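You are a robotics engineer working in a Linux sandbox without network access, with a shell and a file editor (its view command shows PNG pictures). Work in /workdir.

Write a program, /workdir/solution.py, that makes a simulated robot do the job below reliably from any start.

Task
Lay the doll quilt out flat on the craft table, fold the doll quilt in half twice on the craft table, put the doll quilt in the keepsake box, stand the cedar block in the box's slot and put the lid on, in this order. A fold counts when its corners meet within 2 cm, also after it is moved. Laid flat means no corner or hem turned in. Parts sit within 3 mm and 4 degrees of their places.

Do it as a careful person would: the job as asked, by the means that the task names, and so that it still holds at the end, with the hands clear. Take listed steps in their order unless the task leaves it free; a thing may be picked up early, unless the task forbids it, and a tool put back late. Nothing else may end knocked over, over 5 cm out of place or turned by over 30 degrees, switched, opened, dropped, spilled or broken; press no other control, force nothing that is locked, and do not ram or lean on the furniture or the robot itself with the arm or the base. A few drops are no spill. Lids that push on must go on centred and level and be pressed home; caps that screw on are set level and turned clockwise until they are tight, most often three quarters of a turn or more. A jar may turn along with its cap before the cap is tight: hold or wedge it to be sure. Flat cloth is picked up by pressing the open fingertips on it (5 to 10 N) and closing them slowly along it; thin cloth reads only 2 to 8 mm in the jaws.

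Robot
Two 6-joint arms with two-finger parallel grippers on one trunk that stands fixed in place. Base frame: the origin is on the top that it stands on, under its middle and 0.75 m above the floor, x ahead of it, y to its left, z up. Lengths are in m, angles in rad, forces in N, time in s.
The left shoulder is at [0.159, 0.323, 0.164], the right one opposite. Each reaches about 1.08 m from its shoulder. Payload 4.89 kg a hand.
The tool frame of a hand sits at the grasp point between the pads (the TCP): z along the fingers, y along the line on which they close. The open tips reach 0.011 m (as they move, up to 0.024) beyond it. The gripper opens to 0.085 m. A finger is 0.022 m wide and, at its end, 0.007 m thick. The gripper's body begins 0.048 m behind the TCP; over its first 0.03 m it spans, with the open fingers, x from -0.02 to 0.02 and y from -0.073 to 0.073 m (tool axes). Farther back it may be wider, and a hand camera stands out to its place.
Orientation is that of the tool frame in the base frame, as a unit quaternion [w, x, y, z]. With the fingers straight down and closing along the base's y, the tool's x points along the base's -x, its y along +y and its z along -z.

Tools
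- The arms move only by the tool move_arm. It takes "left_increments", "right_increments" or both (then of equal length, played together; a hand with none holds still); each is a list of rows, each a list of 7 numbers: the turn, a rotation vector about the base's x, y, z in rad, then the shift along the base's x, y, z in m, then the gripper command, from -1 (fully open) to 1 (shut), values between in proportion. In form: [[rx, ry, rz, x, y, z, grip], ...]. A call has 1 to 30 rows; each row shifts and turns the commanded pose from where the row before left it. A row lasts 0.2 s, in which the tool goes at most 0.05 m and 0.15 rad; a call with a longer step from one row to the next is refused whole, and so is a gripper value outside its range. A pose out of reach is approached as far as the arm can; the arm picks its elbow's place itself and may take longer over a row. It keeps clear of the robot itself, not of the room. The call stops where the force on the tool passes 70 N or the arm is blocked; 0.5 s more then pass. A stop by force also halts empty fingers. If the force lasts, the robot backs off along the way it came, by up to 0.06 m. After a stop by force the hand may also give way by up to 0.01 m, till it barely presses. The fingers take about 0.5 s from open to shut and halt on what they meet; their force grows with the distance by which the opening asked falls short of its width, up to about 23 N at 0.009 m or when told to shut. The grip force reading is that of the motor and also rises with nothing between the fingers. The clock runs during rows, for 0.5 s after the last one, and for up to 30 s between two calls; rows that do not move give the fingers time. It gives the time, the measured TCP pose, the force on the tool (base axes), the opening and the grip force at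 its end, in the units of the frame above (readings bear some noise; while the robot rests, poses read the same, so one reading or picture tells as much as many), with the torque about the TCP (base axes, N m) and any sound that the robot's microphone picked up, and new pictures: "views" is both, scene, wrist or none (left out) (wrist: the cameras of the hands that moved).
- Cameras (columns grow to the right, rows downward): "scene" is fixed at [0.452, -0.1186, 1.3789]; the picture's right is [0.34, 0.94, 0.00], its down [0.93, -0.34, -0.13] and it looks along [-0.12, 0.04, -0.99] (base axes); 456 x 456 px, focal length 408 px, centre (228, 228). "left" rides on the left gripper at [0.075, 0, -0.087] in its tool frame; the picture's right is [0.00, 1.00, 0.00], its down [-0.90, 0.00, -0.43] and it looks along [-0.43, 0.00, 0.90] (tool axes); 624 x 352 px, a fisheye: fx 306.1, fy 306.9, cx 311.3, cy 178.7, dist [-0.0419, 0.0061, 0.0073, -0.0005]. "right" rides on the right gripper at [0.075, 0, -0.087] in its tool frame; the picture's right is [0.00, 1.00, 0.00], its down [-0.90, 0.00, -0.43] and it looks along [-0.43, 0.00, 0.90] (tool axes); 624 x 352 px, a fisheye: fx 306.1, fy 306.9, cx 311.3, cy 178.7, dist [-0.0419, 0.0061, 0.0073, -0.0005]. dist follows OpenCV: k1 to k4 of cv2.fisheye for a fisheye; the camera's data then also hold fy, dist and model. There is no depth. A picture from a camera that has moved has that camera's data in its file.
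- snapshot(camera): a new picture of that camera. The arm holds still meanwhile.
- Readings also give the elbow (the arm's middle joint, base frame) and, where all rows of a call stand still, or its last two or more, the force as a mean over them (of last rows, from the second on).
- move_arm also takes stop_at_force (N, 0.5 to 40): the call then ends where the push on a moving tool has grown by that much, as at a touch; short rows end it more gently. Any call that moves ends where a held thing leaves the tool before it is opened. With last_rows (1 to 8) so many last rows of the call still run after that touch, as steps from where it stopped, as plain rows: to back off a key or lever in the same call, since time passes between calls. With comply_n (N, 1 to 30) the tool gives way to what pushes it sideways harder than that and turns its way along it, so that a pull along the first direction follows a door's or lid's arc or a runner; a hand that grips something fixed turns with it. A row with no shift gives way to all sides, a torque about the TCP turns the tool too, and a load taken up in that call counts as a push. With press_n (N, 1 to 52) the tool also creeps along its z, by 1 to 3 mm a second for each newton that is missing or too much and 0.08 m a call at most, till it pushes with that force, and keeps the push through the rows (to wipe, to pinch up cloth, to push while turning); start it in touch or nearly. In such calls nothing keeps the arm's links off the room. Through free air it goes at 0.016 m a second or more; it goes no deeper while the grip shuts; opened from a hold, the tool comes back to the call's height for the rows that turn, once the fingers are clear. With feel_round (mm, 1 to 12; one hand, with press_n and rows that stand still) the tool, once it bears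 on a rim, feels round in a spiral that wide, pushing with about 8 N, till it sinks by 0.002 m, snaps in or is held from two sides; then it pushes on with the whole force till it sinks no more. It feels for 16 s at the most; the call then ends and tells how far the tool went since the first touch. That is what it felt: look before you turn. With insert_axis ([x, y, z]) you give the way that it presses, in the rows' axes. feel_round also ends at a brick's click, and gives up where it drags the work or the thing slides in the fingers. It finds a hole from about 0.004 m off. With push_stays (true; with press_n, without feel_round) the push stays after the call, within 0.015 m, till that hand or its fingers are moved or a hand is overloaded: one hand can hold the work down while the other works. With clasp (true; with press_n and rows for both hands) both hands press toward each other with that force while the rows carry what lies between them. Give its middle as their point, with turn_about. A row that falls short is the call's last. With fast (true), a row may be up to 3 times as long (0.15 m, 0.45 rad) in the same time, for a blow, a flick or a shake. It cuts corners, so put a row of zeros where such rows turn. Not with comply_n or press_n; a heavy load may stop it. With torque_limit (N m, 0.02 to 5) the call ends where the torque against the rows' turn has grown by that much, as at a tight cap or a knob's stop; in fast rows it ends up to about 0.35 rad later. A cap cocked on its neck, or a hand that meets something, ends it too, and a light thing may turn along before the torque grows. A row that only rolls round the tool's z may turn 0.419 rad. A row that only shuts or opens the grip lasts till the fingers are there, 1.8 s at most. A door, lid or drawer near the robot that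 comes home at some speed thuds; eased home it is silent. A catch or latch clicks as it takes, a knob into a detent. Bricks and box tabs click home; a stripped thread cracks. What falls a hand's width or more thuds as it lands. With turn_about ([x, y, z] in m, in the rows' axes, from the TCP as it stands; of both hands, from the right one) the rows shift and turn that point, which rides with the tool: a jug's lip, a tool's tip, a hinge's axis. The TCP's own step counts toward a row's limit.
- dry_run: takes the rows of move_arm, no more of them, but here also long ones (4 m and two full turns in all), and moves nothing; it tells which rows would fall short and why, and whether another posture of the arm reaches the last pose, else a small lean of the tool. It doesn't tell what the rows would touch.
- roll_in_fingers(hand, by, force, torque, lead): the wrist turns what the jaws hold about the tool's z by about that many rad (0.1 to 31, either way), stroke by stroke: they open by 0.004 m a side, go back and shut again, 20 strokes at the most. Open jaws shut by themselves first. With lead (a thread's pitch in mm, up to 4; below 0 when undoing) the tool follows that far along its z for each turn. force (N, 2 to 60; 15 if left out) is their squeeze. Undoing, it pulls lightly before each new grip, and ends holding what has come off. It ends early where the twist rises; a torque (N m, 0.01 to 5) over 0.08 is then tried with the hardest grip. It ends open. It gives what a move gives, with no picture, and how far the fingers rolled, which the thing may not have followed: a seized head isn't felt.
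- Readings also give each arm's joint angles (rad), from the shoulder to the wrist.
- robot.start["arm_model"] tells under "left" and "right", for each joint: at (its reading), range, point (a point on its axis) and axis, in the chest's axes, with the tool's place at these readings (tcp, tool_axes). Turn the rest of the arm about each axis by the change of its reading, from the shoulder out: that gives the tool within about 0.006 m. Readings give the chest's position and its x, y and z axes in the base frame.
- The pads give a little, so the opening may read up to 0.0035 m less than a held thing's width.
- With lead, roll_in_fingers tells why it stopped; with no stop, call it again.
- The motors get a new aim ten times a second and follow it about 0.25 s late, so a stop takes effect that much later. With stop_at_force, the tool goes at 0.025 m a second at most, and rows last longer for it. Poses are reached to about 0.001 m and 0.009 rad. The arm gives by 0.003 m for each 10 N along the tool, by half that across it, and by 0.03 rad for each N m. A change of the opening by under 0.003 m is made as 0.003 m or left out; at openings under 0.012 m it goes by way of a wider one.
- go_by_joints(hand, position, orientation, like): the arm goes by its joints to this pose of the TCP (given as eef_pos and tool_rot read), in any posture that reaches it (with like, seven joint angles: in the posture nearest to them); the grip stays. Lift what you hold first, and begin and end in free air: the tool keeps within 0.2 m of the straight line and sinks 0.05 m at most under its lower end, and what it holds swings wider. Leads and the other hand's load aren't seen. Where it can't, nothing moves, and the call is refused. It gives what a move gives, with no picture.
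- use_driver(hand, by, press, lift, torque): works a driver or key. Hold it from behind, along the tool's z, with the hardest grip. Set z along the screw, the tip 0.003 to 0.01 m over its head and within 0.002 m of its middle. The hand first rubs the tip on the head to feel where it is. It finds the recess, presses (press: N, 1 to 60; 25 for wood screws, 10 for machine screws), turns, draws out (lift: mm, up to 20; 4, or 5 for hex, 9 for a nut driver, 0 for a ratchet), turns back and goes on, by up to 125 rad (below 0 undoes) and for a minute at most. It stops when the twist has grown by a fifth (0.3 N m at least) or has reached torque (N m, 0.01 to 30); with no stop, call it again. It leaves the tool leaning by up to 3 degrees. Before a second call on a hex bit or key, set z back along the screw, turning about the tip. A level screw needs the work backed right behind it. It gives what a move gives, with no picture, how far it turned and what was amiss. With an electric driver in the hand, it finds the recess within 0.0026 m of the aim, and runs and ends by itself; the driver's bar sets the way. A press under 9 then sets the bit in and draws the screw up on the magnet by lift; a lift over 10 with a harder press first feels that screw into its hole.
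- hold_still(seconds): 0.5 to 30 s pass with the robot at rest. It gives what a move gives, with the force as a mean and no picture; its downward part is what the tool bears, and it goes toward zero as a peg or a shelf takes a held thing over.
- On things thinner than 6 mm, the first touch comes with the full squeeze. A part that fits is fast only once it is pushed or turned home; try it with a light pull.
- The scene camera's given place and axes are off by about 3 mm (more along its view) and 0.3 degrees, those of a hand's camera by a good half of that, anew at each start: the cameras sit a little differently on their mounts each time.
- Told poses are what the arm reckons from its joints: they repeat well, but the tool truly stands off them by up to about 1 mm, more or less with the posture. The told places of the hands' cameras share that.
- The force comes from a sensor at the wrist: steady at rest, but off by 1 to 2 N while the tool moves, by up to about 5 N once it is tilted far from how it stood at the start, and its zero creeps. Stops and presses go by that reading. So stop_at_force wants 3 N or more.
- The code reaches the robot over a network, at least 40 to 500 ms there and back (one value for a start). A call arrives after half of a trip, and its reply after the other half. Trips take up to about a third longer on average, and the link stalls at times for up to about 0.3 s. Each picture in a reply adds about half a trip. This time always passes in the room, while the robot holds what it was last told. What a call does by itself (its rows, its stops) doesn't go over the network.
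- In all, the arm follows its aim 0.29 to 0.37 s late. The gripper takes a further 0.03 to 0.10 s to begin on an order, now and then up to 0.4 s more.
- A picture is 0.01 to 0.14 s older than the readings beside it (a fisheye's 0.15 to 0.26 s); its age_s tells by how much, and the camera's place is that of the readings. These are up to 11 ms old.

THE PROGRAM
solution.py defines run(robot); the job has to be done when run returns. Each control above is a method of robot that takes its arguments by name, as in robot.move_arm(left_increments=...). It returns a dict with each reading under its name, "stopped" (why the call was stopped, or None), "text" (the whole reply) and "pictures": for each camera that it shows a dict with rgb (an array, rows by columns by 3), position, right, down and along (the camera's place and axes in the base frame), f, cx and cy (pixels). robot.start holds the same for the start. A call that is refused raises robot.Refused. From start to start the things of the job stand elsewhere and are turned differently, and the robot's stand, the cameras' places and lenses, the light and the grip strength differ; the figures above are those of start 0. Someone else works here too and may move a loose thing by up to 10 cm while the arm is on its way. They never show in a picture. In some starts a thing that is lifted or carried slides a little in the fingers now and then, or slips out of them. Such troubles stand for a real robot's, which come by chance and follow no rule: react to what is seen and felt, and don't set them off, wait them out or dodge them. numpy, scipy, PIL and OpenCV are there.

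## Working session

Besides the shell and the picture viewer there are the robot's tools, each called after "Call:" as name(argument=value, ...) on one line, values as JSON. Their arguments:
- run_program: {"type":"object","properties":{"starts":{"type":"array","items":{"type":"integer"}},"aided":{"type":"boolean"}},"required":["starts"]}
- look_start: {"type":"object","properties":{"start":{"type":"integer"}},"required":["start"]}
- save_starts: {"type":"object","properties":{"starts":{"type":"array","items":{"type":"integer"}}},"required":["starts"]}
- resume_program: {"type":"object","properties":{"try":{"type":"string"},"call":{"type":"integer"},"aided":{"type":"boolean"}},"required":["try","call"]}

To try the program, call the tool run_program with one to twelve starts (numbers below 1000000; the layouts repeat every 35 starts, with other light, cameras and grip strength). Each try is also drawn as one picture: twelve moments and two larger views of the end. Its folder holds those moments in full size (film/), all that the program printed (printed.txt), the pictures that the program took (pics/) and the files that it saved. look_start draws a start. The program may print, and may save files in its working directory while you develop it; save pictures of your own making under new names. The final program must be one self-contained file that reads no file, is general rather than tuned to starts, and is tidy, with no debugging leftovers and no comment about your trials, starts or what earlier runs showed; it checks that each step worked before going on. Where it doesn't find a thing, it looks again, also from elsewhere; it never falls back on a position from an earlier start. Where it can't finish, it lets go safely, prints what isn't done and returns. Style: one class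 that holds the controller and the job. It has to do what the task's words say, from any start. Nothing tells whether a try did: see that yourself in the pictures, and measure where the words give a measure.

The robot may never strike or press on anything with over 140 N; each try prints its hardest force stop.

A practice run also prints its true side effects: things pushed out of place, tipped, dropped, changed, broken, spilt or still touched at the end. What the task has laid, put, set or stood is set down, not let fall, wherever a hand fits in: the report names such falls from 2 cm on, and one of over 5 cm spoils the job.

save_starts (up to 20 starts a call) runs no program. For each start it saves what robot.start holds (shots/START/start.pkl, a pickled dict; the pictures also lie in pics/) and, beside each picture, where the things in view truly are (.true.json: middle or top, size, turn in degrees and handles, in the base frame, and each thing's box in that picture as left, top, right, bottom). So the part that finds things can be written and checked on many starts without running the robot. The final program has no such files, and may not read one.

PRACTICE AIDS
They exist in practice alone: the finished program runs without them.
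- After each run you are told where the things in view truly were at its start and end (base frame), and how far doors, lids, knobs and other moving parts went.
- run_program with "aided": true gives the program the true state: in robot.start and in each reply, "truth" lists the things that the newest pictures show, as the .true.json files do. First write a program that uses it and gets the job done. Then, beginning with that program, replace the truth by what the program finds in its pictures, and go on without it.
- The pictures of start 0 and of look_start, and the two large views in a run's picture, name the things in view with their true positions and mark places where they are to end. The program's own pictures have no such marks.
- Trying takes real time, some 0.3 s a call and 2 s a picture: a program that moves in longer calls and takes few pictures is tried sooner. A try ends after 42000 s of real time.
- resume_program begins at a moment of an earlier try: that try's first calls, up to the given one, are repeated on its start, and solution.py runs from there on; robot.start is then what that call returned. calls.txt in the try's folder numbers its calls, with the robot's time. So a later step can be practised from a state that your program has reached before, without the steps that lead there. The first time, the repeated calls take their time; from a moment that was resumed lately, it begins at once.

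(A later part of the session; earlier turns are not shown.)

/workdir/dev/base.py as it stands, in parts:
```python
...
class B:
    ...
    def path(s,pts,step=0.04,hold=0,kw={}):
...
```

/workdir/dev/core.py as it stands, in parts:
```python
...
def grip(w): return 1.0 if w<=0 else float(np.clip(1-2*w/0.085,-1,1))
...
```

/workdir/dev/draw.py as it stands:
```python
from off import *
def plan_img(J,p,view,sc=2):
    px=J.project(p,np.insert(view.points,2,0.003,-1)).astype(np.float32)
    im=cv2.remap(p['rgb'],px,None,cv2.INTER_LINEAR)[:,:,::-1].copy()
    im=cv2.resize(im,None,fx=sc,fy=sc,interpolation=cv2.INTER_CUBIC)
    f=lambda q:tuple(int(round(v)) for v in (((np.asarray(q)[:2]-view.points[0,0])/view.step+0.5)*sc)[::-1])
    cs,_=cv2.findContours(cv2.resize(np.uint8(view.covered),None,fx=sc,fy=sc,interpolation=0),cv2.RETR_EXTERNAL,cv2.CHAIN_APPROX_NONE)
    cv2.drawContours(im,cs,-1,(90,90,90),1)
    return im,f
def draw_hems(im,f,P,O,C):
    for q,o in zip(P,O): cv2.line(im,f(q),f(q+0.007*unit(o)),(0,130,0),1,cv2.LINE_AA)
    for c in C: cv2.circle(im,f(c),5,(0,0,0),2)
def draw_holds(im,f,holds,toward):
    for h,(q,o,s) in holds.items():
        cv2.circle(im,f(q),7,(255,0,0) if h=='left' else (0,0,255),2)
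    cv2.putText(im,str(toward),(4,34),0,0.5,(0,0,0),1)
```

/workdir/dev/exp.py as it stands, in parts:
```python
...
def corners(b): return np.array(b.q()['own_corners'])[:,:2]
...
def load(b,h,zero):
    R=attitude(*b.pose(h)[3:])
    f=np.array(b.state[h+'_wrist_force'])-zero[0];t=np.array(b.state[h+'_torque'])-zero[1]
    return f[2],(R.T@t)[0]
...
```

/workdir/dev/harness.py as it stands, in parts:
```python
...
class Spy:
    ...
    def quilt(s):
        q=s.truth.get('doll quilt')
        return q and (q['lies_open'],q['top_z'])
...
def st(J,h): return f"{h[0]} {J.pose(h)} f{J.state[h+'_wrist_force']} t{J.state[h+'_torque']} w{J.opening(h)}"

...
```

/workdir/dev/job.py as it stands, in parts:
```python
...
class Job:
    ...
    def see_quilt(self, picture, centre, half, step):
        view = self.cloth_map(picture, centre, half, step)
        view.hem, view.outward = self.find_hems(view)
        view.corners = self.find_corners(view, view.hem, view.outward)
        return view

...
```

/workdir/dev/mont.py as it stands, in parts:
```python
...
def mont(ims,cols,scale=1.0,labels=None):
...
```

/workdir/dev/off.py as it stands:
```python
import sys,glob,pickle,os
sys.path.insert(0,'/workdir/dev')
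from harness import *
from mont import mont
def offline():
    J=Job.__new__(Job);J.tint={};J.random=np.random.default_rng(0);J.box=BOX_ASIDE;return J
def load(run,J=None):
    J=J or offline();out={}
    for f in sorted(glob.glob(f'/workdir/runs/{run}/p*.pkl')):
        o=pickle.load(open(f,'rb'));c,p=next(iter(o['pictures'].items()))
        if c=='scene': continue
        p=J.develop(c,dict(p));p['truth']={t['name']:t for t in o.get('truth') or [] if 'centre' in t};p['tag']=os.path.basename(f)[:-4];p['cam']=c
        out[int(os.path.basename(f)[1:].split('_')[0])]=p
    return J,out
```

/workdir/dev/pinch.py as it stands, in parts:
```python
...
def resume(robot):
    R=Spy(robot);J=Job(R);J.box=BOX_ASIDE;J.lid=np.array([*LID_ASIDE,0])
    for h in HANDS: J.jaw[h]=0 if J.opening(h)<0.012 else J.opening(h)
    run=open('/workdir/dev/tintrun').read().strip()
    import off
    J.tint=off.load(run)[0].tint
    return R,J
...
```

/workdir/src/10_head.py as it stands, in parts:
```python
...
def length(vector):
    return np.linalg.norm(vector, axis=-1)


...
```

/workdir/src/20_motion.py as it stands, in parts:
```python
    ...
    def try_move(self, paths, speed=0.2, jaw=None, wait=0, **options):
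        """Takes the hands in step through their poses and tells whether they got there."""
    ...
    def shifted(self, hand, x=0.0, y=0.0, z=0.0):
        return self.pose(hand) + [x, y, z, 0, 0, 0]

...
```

View /workdir/viz/a.png

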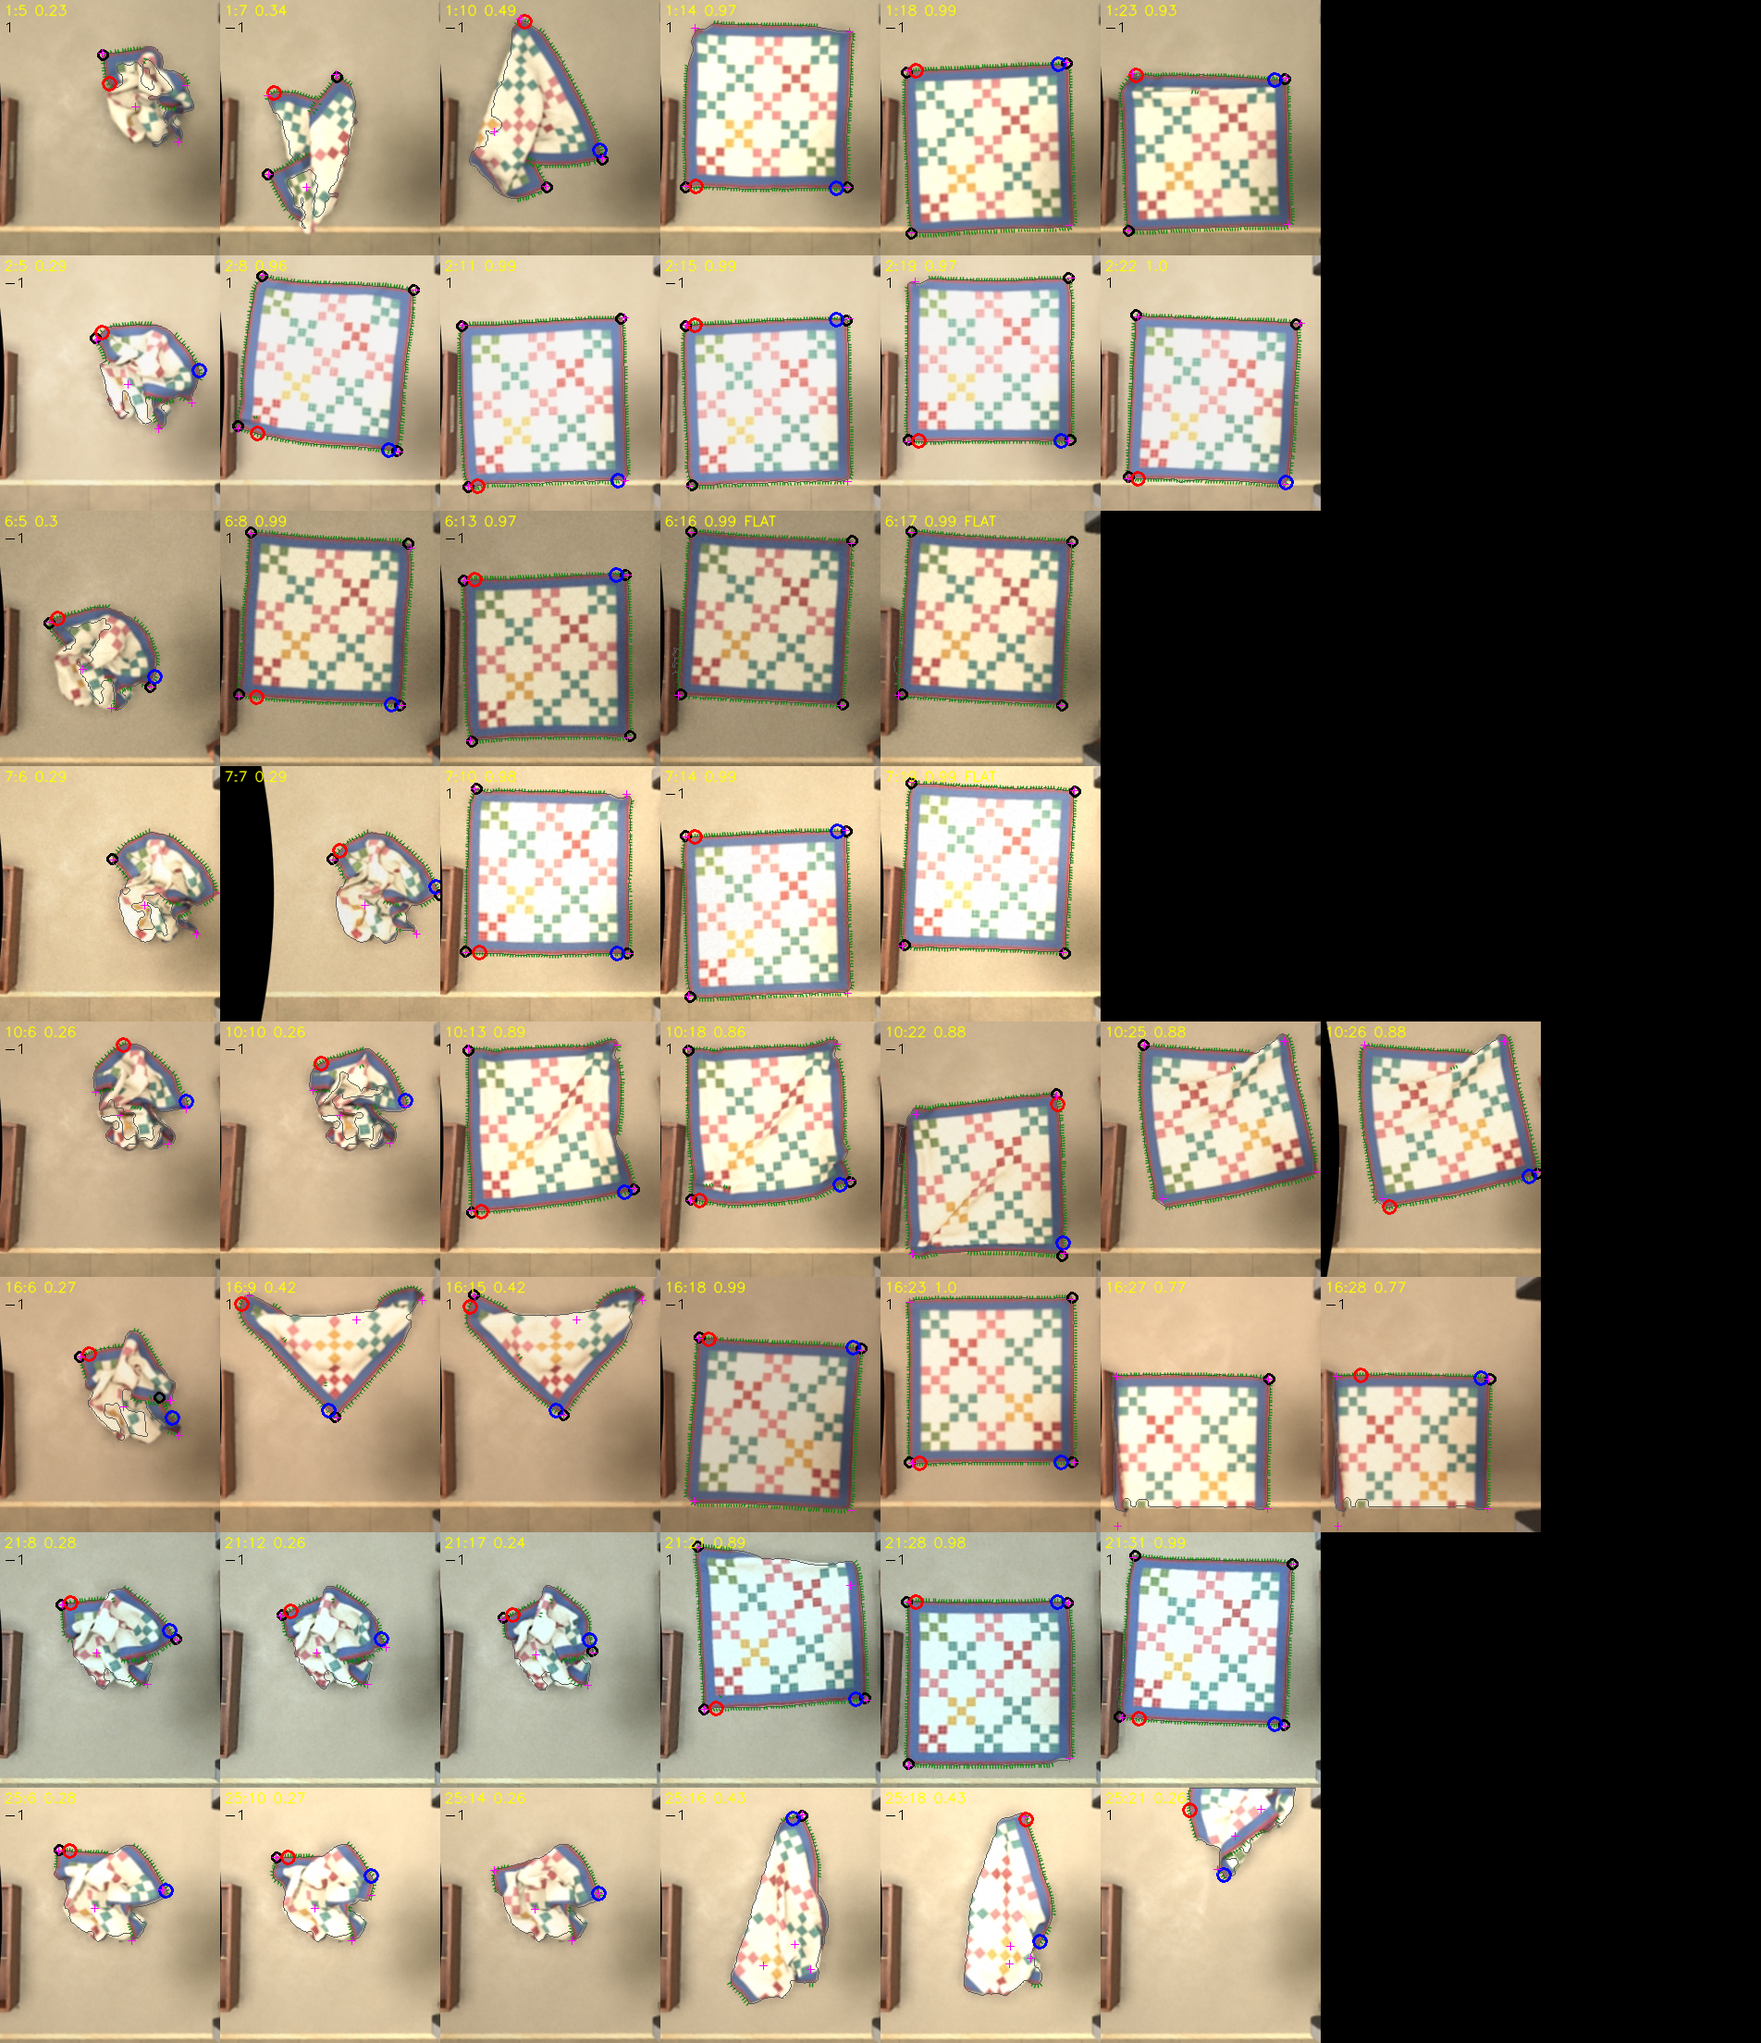

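```bash
cd /workdir && cat > /tmp/v.py <<'E'
import sys;sys.path.insert(0,'/workdir/dev')
from draw import *
ims=[];lab=[]
for s,ns in {1:[18],2:[8,11,15,19,22],6:[8,13,16],7:[10,14],16:[18,23],21:[28,31]}.items():
    J,P=load(f'074_start{s}')
    for n in ns:
        p=P[n];v=J.see_quilt(p,WORK,(0.33,0.25),0.002);q=p['truth']['doll quilt'];c=np.array(q['own_corners']);z=c[:,2];c=c[:,:2]
        d=length(c[:,None]-v.corners);f=v.corners[d.argmin(1)];ok=d.min(1)<0.03;f[~ok]=np.nan
        print(s,n,q['lies_open'],q['top_z'],'true sides',np.round(length(c-np.roll(c,1,0))*1000),'diag',np.round(length(c[:2]-c[2:])*1000),'seen',np.round(length(f-np.roll(f,1,0))*1000),'z',z*1000)
        for k in np.where(~ok)[0]:
            w=J.see_quilt(p,c[k],0.05,0.002);im,g=plan_img(J,p,w,4);draw_hems(im,g,w.hem,w.outward,w.corners);cv2.drawMarker(im,g(c[k]),(255,0,255),cv2.MARKER_CROSS,8);ims.append(im);lab.append(f'{s}:{n}')
cv2.imwrite('viz/a.png',mont(ims,6,1,lab))
E
python /tmp/v.py; for s in 16 25 21; do echo == $s; grep -v "edge\|confirmed" runs/074_start$s/log.txt | tail -14| cut -c1-140; done
```

```text
1 18 0.99 0.011 true sides [361. 369. 362. 371.] diag [525. 510.] seen [ nan 367. 366.  nan] z [0. 3. 1. 1.]
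2 8 0.96 0.019 true sides [354. 370. 371. 349.] diag [512. 508.] seen [347. 367. 369. 347.] z [1. 1. 1. 3.]
2 11 0.99 0.012 true sides [367. 354. 369. 368.] diag [522. 510.] seen [367.  nan  nan 362.] z [1. 1. 1. 4.]
2 15 0.99 0.01 true sides [368. 359. 369. 371.] diag [526. 511.] seen [363.  nan  nan 366.] z [1. 1. 1. 4.]
2 19 0.97 0.016 true sides [363. 367. 370. 356.] diag [527. 503.] seen [ nan 367. 368.  nan] z [1. 1. 1. 2.]
2 22 1.0 0.011 true sides [370. 358. 370. 370.] diag [530. 508.] seen [369.  nan  nan 365.] z [9. 1. 1. 8.]
6 8 0.99 0.017 true sides [373. 371. 359. 366.] diag [518. 520.] seen [369. 368. 369. 359.] z [ 1.  1. 17.  1.]
6 13 0.97 0.012 true sides [365. 359. 370. 371.] diag [519. 517.] seen [367. 359. 366. 369.] z [12.  1. 11.  1.]
6 16 0.99 0.014 true sides [373. 371. 370. 366.] diag [524. 522.] seen [372. 368. 373. 366.] z [ 8.  1. 14.  1.]
7 10 0.98 0.017 true sides [374. 373. 361. 345.] diag [513. 514.] seen [370. 369.  nan  nan] z [1. 2. 3. 1.]
7 14 0.99 0.012 true sides [363. 361. 369. 365.] diag [518. 513.] seen [366.  nan  nan 366.] z [1. 1. 6. 2.]
16 18 0.99 0.016 true sides [359. 365. 371. 369.] diag [521. 513.] seen [ nan  nan 369.  nan] z [-1. 11.  2.  1.]
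16 23 1.0 0.018 true sides [369. 370. 368. 368.] diag [524. 519.] seen [372. 375.  nan  nan] z [ 1. 18.  1.  1.]
21 28 0.98 0.018 true sides [372. 367. 352. 366.] diag [519. 511.] seen [370.  nan  nan 366.] z [1. 1. 6. 4.]
21 31 0.99 0.008 true sides [367. 370. 369. 364.] diag [524. 516.] seen [367. 374. 368. 360.] z [1. 1. 4. 3.]
== 16
survey 15 235.1 (0.42, 0.044) corners 2 flat False
  pinched {'left': 0.0024, 'right': 0.002}
  spread 0.33020151423032573
survey 18 305.0 (0.99, 0.016) corners 2 flat False
  pinched {'left': 0.0016, 'right': 0.0}
  pinched {'left': 0.0024, 'right': 0.0028}
  spread 0.328600380401484
survey 23 395.5 (1.0, 0.018) corners 3 flat False
  pinched {'left': 0.0, 'right': 0.0044}
  pinched {'left': 0.0024}
  spread 0.32810001523925597
survey 28 490.1 (0.77, 0.025) corners 1 flat False
  pinched {'left': 0.0016, 'right': 0.0024}
  pinched {'left': 0.0124}
== 25
   stopped 12 close stopped in row 3 (right hand): the held thing left the tool; the commanded pose is now the measured one
  pinched {'left': 0.0028, 'right': 0.0}
survey 14 202.8 (0.26, 0.06) corners 0 flat False
  pinched {'left': 0.0031}
  spread 0.12
survey 16 255.4 (0.43, 0.041) corners 1 flat False
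  pinched {'left': 0.0025}
  spread 0.12
survey 18 301.9 (0.43, 0.048) corners 0 flat False
  pinched {'left': 0.0025, 'right': 0.0019}
  spread 0.23232488028620613
survey 21 377.4 (0.26, 0.065) corners 1 flat False
  pinched {'left': 0.0028, 'right': 0.0028}
  spread 0.2791001612324866
== 21
  pinched {'left': 0.0, 'right': 0.0007}
  pinched {'left': 0.0, 'right': 0.0026}
  pinched {'left': 0.0}
  pinched {'left': 0.0033}
  spread 0.3350009552225187
survey 28 472.1 (0.98, 0.018) corners 3 flat False
  pinched {'left': 0.002, 'right': 0.0023}
  spread 0.3312012228238296
survey 31 535.8 (0.99, 0.008) corners 4 flat False
  pinched {'left': 0.0033, 'right': 0.0}
  pinched {'right': 0.0013}
  pinched {'right': 0.002}
   stopped 35 close stopped in row 1 (left hand): the held thing left the tool; the commanded pose is now the measured one
  spread 0.34590325236979197
```

View /workdir/viz/a.png

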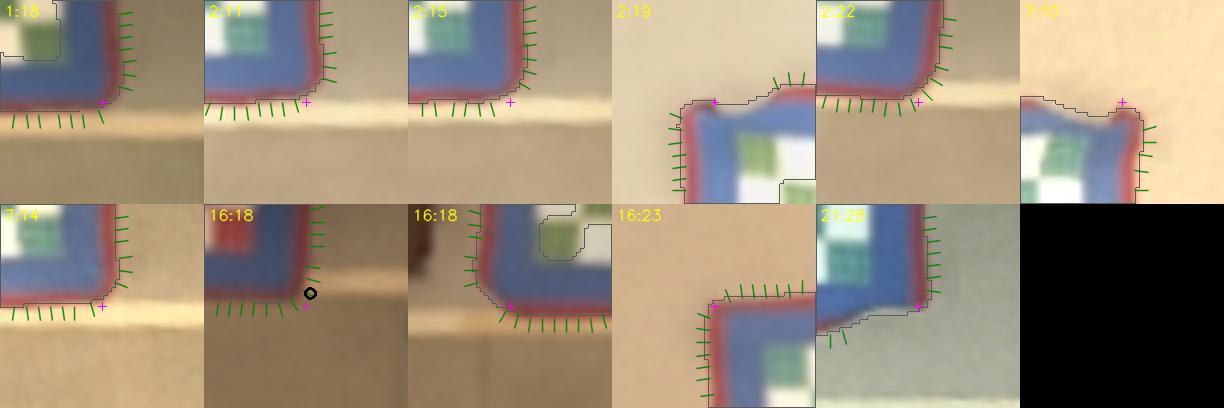

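```bash
cd /workdir && for s in 25 16 21; do echo $s $(grep snapshot runs/074_start$s/calls.txt | cut -d' ' -f1 | awk '{printf "%d:%s ",NR,$1}'); done; sed -n 148,166p runs/074_start25/calls.txt | tr '\n' ';'; echo; sed -n 188,212p runs/074_start16/calls.txt | tr '\n' ';'
```

```text
25 1:5 2:14 3:23 4:27 5:38 6:41 7:45 8:47 9:61 10:68 11:72 12:74 13:88 14:95 15:99 16:117 17:120 18:138 19:141 20:143 21:166 22:170 23:172
16 1:5 2:13 3:22 4:26 5:29 6:32 7:36 8:38 9:60 10:64 11:66 12:80 13:82 14:96 15:103 16:107 17:109 18:131 19:134 20:136 21:150 22:152 23:174 24:177 25:179 26:192 27:213 28:217 29:220 30:222 31:233 32:246
21 1:5 2:14 3:23 4:27 5:30 6:41 7:45 8:48 9:52 10:54 11:68 12:75 13:79 14:81 15:95 16:108 17:115 18:119 19:121 20:135 21:156 22:159 23:161 24:175 25:177 26:191 27:204 28:225 29:228 30:230 31:252 32:255 33:257 34:271 35:284
148 319.4 s move_arm;149 320.7 s move_arm;150 321.9 s move_arm;151 329.0 s move_arm;152 335.5 s move_arm;153 337.3 s move_arm;154 338.4 s move_arm;155 345.0 s move_arm;156 350.1 s move_arm;157 351.2 s move_arm;158 357.9 s move_arm;159 360.9 s move_arm;160 363.6 s move_arm;161 364.8 s move_arm;162 366.1 s move_arm;163 370.1 s move_arm;164 376.4 s move_arm;165 377.4 s hold_still;166 377.5 s snapshot;
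188 427.4 s move_arm;189 428.8 s move_arm;190 430.6 s move_arm;191 431.8 s hold_still;192 432.0 s snapshot;193 434.0 s move_arm;194 436.4 s move_arm;195 437.9 s move_arm;196 439.2 s move_arm;197 440.6 s move_arm;198 442.0 s move_arm;199 444.5 s move_arm;200 446.8 s move_arm;201 448.0 s move_arm;202 449.9 s move_arm;203 452.7 s move_arm;204 454.1 s move_arm;205 461.0 s move_arm;206 464.2 s move_arm;207 465.6 s move_arm;208 467.0 s move_arm;209 468.4 s move_arm;210 472.5 s move_arm;211 478.9 s move_arm;212 480.1 s hold_still;
```

```bash
cd /workdir && echo 074_start25 > dev/tintrun && cat > solution.py <<'E'
import sys;sys.path.insert(0,'/workdir/dev')
from pinch import *
@guarded
def run(robot):
    R,J=resume(robot)
    def S(t):
        R.tag=t
        for h in HANDS: R.snapshot(camera=h)
        print(t,st(J,'left'),st(J,'right'),R.truth['doll quilt']['own_corners'],R.quilt())
    S('down');J.grip(HANDS,0.02,rows=2);S('open')
    J.try_move({h:J.shifted(h,-0.03,0,0.015) for h in HANDS},speed=0.08);S('swept')
    J.try_move({h:J.shifted(h,z=0.1) for h in HANDS});S('up')
    J.grip(HANDS,OPEN);S('wide')
E
```

```text
(no output)
```

Call:
resume_program(try="runs/074_start25", call=159, aided=true)

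```text
start 25: the program ran to its end; ended at 370 s after 15 calls; force stops 0; side effects: none; picture: runs/075_start25/film.png
truly, at the start (base frame, m): doll quilt middle [0.417, 0.044, 0.02], its own corners [[0.438, 0.013, 0.001], [0.511, 0.097, 0.007], [0.396, 0.168, 0.001], [0.307, -0.068, 0.002]], 28% lying open; craft table top [0.34, 0.05, 0.0], turned 90.0 degrees; keepsake box top [0.467, -0.24, 0.006], turned -86.0 degrees; keepsake box middle [0.486, -0.239, 0.032], turned -86.0 degrees; cedar block middle [0.605, 0.406, 0.009], turned 96.0 degrees; keepsake box lid middle [0.407, 0.426, 0.022], turned -162.0 degrees
truly, at the end (base frame, m): doll quilt middle [0.232, 0.14, 0.017], its own corners [[0.274, 0.107, 0.026], [0.211, 0.164, 0.027], [0.131, 0.01, 0.001], [0.35, 0.066, 0.004]], 26% lying open; craft table top [0.34, 0.05, 0.0], turned 90.0 degrees; keepsake box top [0.519, -0.326, 0.006], turned -1.0 degrees; keepsake box middle [0.52, -0.307, 0.032], turned -1.0 degrees; cedar block middle [0.605, 0.406, 0.009], turned 96.0 degrees; keepsake box lid middle [0.332, 0.55, 0.022], turned 180.0 degrees
down l [  0.253   0.166   0.037 -90.     -0.891  -0.405] f[6.3, -14.4, 13.9] t[-0.15, -0.37, 0.36] w0.0025 r [ 0.25  -0.066  0.032 89.838 -0.082 -0.405] f[-1.4, 15.4, 1.9] t[0.16, 0.03, 0.02] w0.0015 [[0.335, 0.102, 0.029], [0.264, 0.143, 0.012], [0.25, -0.068, 0.009], [0.41, 0.069, 0.004]] (0.22, 0.058)
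open l [  0.255   0.163   0.042 -90.     -1.783  -0.   ] f[0.5, -0.2, 0.7] t[0.01, 0.03, 0.01] w0.0192 r [ 0.251 -0.063  0.033 90.    -0.162 -1.297] f[0.2, 0.0, 0.7] t[-0.01, 0.03, 0.01] w0.0195 [[0.331, 0.089, 0.028], [0.269, 0.143, 0.013], [0.195, -0.028, 0.001], [0.401, 0.058, 0.001]] (0.25, 0.054)
swept l [  0.218   0.17    0.046 -90.486   0.238  -1.217] f[0.8, -0.1, -0.3] t[0.01, 0.04, 0.0] w0.0195 r [ 0.221 -0.071  0.045 90.     0.162  0.486] f[0.2, 1.0, 0.7] t[-0.14, 0.05, 0.0] w0.0195 [[0.295, 0.093, 0.027], [0.23, 0.149, 0.018], [0.159, -0.02, 0.001], [0.363, 0.055, 0.002]] (0.24, 0.052)
up l [  0.218   0.17    0.147 -90.486   0.238  -1.217] f[0.3, -0.3, -0.6] t[0.02, 0.02, -0.02] w0.0195 r [ 0.22  -0.07   0.146 90.     0.162  0.486] f[0.4, 0.3, 1.0] t[-0.05, 0.06, 0.0] w0.0195 [[0.274, 0.106, 0.026], [0.211, 0.164, 0.027], [0.131, 0.01, 0.001], [0.35, 0.066, 0.004]] (0.26, 0.064)
wide l [  0.218   0.17    0.146 -90.405   0.401  -1.216] f[0.3, -0.3, -0.6] t[0.02, 0.02, -0.03] w0.0853 r [ 0.22  -0.07   0.145 90.     0.243  0.567] f[0.4, 0.4, 0.7] t[-0.07, 0.07, -0.01] w0.0853 [[0.274, 0.107, 0.026], [0.211, 0.164, 0.027], [0.131, 0.01, 0.001], [0.35, 0.066, 0.004]] (0.26, 0.064)
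```

```bash
cd /workdir && echo 074_start16 > dev/tintrun && sed -i 's/J.shifted(h,-0.03,0,0.015)/J.shifted(h,0.03,0,0.015)/' solution.py
```

```text
(no output)
```

Call:
resume_program(try="runs/074_start16", call=206, aided=true)

```text
start 16: the program ran to its end; ended at 475 s after 15 calls; force stops 0; side effects: none; picture: runs/076_start16/film.png
truly, at the start (base frame, m): doll quilt middle [0.436, 0.098, 0.021], its own corners [[0.458, 0.078, 0.001], [0.523, 0.206, 0.018], [0.443, 0.186, 0.001], [0.346, -0.017, 0.001]], 27% lying open; craft table top [0.29, 0.1, 0.0], turned 90.0 degrees; keepsake box top [0.505, -0.235, 0.006], turned 10.0 degrees; keepsake box middle [0.501, -0.217, 0.032], turned 10.0 degrees; cedar block middle [0.633, 0.353, 0.03], turned 120.0 degrees; keepsake box lid middle [0.372, 0.477, 0.022], turned 105.0 degrees; cedar block board middle [0.608, 0.365, 0.004], turned 84.0 degrees
truly, at the end (base frame, m): doll quilt middle [0.542, 0.024, -0.002], its own corners [[0.702, 0.215, -0.022], [0.351, 0.195, 0.016], [0.366, -0.167, 0.001], [0.701, -0.144, -0.041]], 93% lying open; craft table top [0.29, 0.1, 0.0], turned 90.0 degrees; keepsake box top [0.52, -0.336, 0.006], turned 1.0 degrees; keepsake box middle [0.52, -0.317, 0.032], turned 1.0 degrees; cedar block middle [0.633, 0.353, 0.03], turned 120.0 degrees; keepsake box lid middle [0.372, 0.477, 0.022], turned 105.0 degrees; cedar block board middle [0.608, 0.365, 0.004], turned 84.0 degrees
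down l [  0.66    0.214   0.03  -90.162  -0.     -0.   ] f[-0.6, -1.3, -0.9] t[-0.24, -0.09, 0.03] w0.0024 r [ 0.66  -0.115  0.03  90.    -0.     0.   ] f[-0.2, 2.8, -0.7] t[0.02, 0.03, 0.03] w0.002 [[0.661, 0.232, 0.007], [0.326, 0.218, 0.016], [0.337, -0.151, 0.001], [0.661, -0.126, 0.007]] (0.93, 0.025)
open l [  0.66    0.215   0.03  -90.162  -0.     -0.   ] f[-0.2, 0.7, -0.5] t[-0.14, -0.05, -0.03] w0.0204 r [ 0.66  -0.115  0.03  90.    -0.     0.   ] f[0.6, -0.3, -0.8] t[0.05, 0.11, 0.0] w0.02 [[0.669, 0.23, 0.006], [0.326, 0.218, 0.016], [0.337, -0.151, 0.001], [0.669, -0.118, 0.016]] (0.96, 0.033)
swept l [  0.69    0.215   0.045 -90.162  -0.     -0.   ] f[-1.0, 0.6, -0.6] t[-0.12, -0.15, -0.05] w0.0204 r [ 0.69  -0.115  0.045 90.    -0.     0.   ] f[-0.3, 0.2, -0.2] t[-0.03, 0.01, -0.01] w0.02 [[0.693, 0.232, 0.0], [0.327, 0.217, 0.016], [0.341, -0.154, 0.001], [0.699, -0.119, 0.032]] (0.99, 0.034)
up l [  0.69    0.215   0.146 -90.162  -0.162   0.   ] f[-0.1, 0.2, -0.5] t[-0.06, -0.01, -0.03] w0.0204 r [ 0.69  -0.115  0.145 90.    -0.     0.   ] f[0.5, 0.2, -0.7] t[0.01, 0.13, -0.01] w0.02 [[0.709, 0.212, -0.019], [0.351, 0.195, 0.016], [0.366, -0.166, 0.001], [0.699, -0.118, 0.132]] (0.93, 0.134)
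wide l [  0.69    0.215   0.146 -90.162  -0.     -0.   ] f[-0.1, 0.0, -0.3] t[-0.02, -0.01, -0.03] w0.0852 r [ 0.69  -0.115  0.145 90.    -0.     0.   ] f[0.8, 0.1, -0.7] t[0.02, 0.16, -0.01] w0.0852 [[0.702, 0.215, -0.022], [0.351, 0.195, 0.016], [0.366, -0.167, 0.001], [0.701, -0.144, -0.041]] (0.93, 0.016)
```

```bash
cd /workdir; ls; ls src dev; wc -l src/*; cat src/10_head.py src/20_motion.py
```

```text
dev
pics
runs
shots
solution.py
src
start0
viz
dev:
__pycache__
base.py
build.py
core.py
counter
crop.py
crops.py
data.py
draw.py
exp.py
fold1.py
fold2.py
grid.py
harness.py
job.py
lay_box.py
layouts.pkl
mont.py
off.py
old_40_silhouette.txt
pinch.py
plan.py
plan2.py
show.py
surveys.py
t_block.py
t_block2.py
t_block3.py
t_rigid.py
tintrun
transfer.py
zoom.py

src:
10_head.py
20_motion.py
30_cameras.py
40_find_rigid.py
45_find_quilt.py
50_quilt_steps.py
60_rigid_steps.py
70_job.py
   85 src/10_head.py
  105 src/20_motion.py
   54 src/30_cameras.py
  193 src/40_find_rigid.py
  179 src/45_find_quilt.py
  132 src/50_quilt_steps.py
  173 src/60_rigid_steps.py
   24 src/70_job.py
  945 total
"""Flatten the doll quilt, fold it twice, box it, stand the cedar block in the slot, put the lid on.

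Lengths are in metres and angles in degrees, in the base frame. The pose of a hand is
[x, y, z, spin, lean_x, lean_y]: the fingers point down and close across the bearing `spin`,
and the hand's body then leans toward the vector `lean` by that vector's length.
The place of a thing is [x, y, yaw].
"""
from types import SimpleNamespace

import cv2
import numpy as np
from scipy.ndimage import binary_fill_holes, map_coordinates
from scipy.optimize import least_squares
from scipy.sparse.csgraph import shortest_path
from scipy.spatial.transform import Rotation

HANDS = ("left", "right")
SIDE = {"left": 1, "right": -1}
ARM_BASE = np.array([0.06, 0.42])            # the left arm's; the right one's is mirrored
CAMERA_MOUNT = np.array([0.075, 0.0, -0.087])
OPEN = 0.085

QUILT = 0.375                                # side of the square quilt
CORNER_HOLD = 0.022                          # how far from a corner the hem is taken
BOX_HALF = np.array([0.133, 0.153])          # half sides of the box and of its lid
RIM_Z = 0.064
FLOOR_Z = 0.006
LID_Z = 0.014                                # top face of the lid while it lies on the table
LID_RISE = 0.056                             # from there to its seat on the box
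KNOB = 0.031                                 # height of the knob
SLOT_OFFSET = 0.1215                         # from the box's middle, along its long side
SLOT_Z = 0.024
BLOCK = np.array([0.05, 0.018, 0.044])

# How the table is shared out while the quilt is worked on.
WORK = np.array([0.455, 0.05])
BOX_ASIDE = np.array([0.52, -0.315, 0.0])
LID_ASIDE = np.array([0.33, 0.55])
HANDOVER = np.array([0.46, 0.08])


def unit(angle):
    return np.stack([np.cos(np.radians(angle)), np.sin(np.radians(angle))], -1)


def bearing(vector):
    return np.degrees(np.arctan2(vector[..., 1], vector[..., 0]))


def wrap(angle, period=360.0):
    return (angle + period / 2) % period - period / 2


def length(vector):
    return np.linalg.norm(vector, axis=-1)


def placed(place, points):
    """Points given in a thing's own axes, in the base frame."""
    return place[:2] + np.asarray(points) @ np.array([unit(place[2]), unit(place[2] + 90)])


def gap(place, points):
    """How far points lie outside the outline of the box or the lid at this place."""
    offset = np.asarray(points)[..., :2] - place[:2]
    return np.max(np.abs(placed(np.array([0, 0, -place[2]]), offset)) - BOX_HALF, -1)


def attitude(spin, lean_x=0.0, lean_y=0.0):
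    """The tool's axes as the columns of a matrix."""
    lean = Rotation.from_rotvec([-lean_y, lean_x, 0.0], degrees=True)
    return (lean * Rotation.from_euler("ZY", [spin, 180], degrees=True)).as_matrix()


class Job:
    """The controller and the job. A step that fails its check raises RuntimeError."""

    def __init__(self, robot):
        self.robot = robot
        self.state = robot.hold_still(seconds=0.5)
        self.jaw = {hand: OPEN for hand in HANDS}
        self.tint = {}
        self.random = np.random.default_rng(0)
        self.box = np.array([0.48, -0.25])       # where to look first; yaws are added once they are seen
        self.lid = np.array([0.42, 0.4])
    # ------------------------------------------------------------------ motion

    def pose(self, hand):
        w, x, y, z = self.state[hand + "_tool_rot"]
        axes = Rotation.from_quat([x, y, z, w]).as_matrix()
        lean = unit(bearing(-axes[:2, 2])) * np.degrees(np.arccos(np.clip(-axes[2, 2], -1, 1)))
        spin = bearing((attitude(0, *lean).T @ axes)[:2, 0] * [1, -1])
        joints = np.degrees(self.state[hand + "_joint angles"])
        wound = SIDE[hand] * (joints[6] - joints[0])
        return np.array([*self.state[hand + "_eef_pos"], wound + wrap(spin - wound), *lean])

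    def opening(self, hand):
        return self.state[hand + "_opening"]

    @staticmethod
    def heading(hand, point):
        """The spin at which the wrist is in the middle of its range over this point."""
        offset = np.asarray(point[:2]) - ARM_BASE * [1, SIDE[hand]]
        return bearing(offset) + SIDE[hand] * np.degrees(np.arcsin(0.133 / max(length(offset), 0.2)))

    def spin_for(self, hand, point, spin, period=360.0):
        middle = self.heading(hand, point)
        return middle + np.clip(wrap(spin - middle, period), -165, 165)

    @staticmethod
    def overhang(width):
        """How far the fingertips reach beyond the tool point at this opening."""
        return np.sqrt(0.057 ** 2 - (width / 2 - 0.006) ** 2) - 0.033

    def tip_at(self, point, z, spin, lean=(0, 0), width=0.0, finger=None):
        """The pose with the fingertips, or the one on the side `finger`, at this point."""
        axes = attitude(spin, *lean)
        position = np.array([*point, z]) - axes[:, 2] * self.overhang(width)
        if finger is not None:
            position -= np.sign(axes[:2, 1] @ finger) * axes[:, 1] * width / 2
        return np.array([*position, spin, *lean])

    @staticmethod
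    def row(start, end, width):
        turn = Rotation.from_matrix(attitude(*end[3:]) @ attitude(*start[3:]).T).as_rotvec()
        grip = float(np.clip(1 - 2 * width / OPEN, -1, 1))
        return [*turn.tolist(), *(end - start)[:3].tolist(), grip]

    def play(self, steps, **options):
        """Runs, for each hand, a list of (pose, opening) that begins where the hand is aimed.

        Tells whether all rows ran.
        """
        rows = {hand: [self.row(a[0], *b) for a, b in zip(s, s[1:])] for hand, s in steps.items()}
        for hand, s in steps.items():
            self.jaw[hand] = s[-1][1]
        for first in range(0, len(next(iter(rows.values()))), 30):
            part = {hand + "_increments": r[first:first + 30] for hand, r in rows.items()}
            self.state = self.robot.move_arm(**part, **options)
            if self.state["stopped"]:
                return False
        return True

    def try_move(self, paths, speed=0.2, jaw=None, wait=0, **options):
        """Takes the hands in step through their poses and tells whether they got there."""
        paths = {hand: np.vstack([self.pose(hand), path]) for hand, path in paths.items()}
        legs = np.abs(np.diff(list(paths.values()), axis=1))
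        turn = legs[..., 3] + length(legs[..., 4:])
        counts = np.ceil(np.maximum(length(legs[..., :3]) / (0.2 * speed), turn / 8).max(0) + 1e-6)
        steps = {}
        for hand, path in paths.items():
            poses = [path[0]]
            for start, end, count in zip(path, path[1:], counts):
                poses += list(np.linspace(start, end, int(count) + 1)[1:])
            width = self.jaw[hand] if jaw is None else jaw
            steps[hand] = [(pose, width) for pose in poses + poses[-1:] * wait]
        return self.play(steps, **options) and all(
            length(self.pose(hand)[:3] - path[-1, :3]) < 0.012 for hand, path in paths.items())

    def move(self, paths, **options):
        if not self.try_move(paths, **options):
            raise RuntimeError(self.state["stopped"] or "a hand did not reach its pose")

    def shifted(self, hand, x=0.0, y=0.0, z=0.0):
        return self.pose(hand) + [x, y, z, 0, 0, 0]

    def travel(self, goals, height=0.16, **options):
        """Goes up, over and down to the goals."""
        paths = {}
        for hand, goal in goals.items():
            start, goal = self.pose(hand), np.asarray(goal, float)
            paths[hand] = [np.maximum(pose, [-1, -1, height, -999, -99, -99]) for pose in (start, goal)] + [goal]
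        self.move(paths, **options)

    def park(self, *hands):
        goals = {hand: np.array([0.45, 0.56 * SIDE[hand], 0.3, 0, 0, 0]) for hand in hands}
        goals = {hand: goal for hand, goal in goals.items() if length((goal - self.pose(hand))[:3]) > 0.01}
        if goals:
            self.travel(goals, height=0.2)

    def grip(self, hands, width, rows=4):
        self.play({hand: [(self.pose(hand), width)] * (rows + 1) for hand in hands})

    def touch(self, hand, depth, force=4.0):
        """Lowers the hand till it meets something, and tells whether it did."""
        self.try_move({hand: self.shifted(hand, z=-depth)}, stop_at_force=force)
        return bool(self.state["stopped"])

    def wrench(self, hand):
        return np.array([self.state[hand + "_wrist_force"], self.state[hand + "_torque"]])
```

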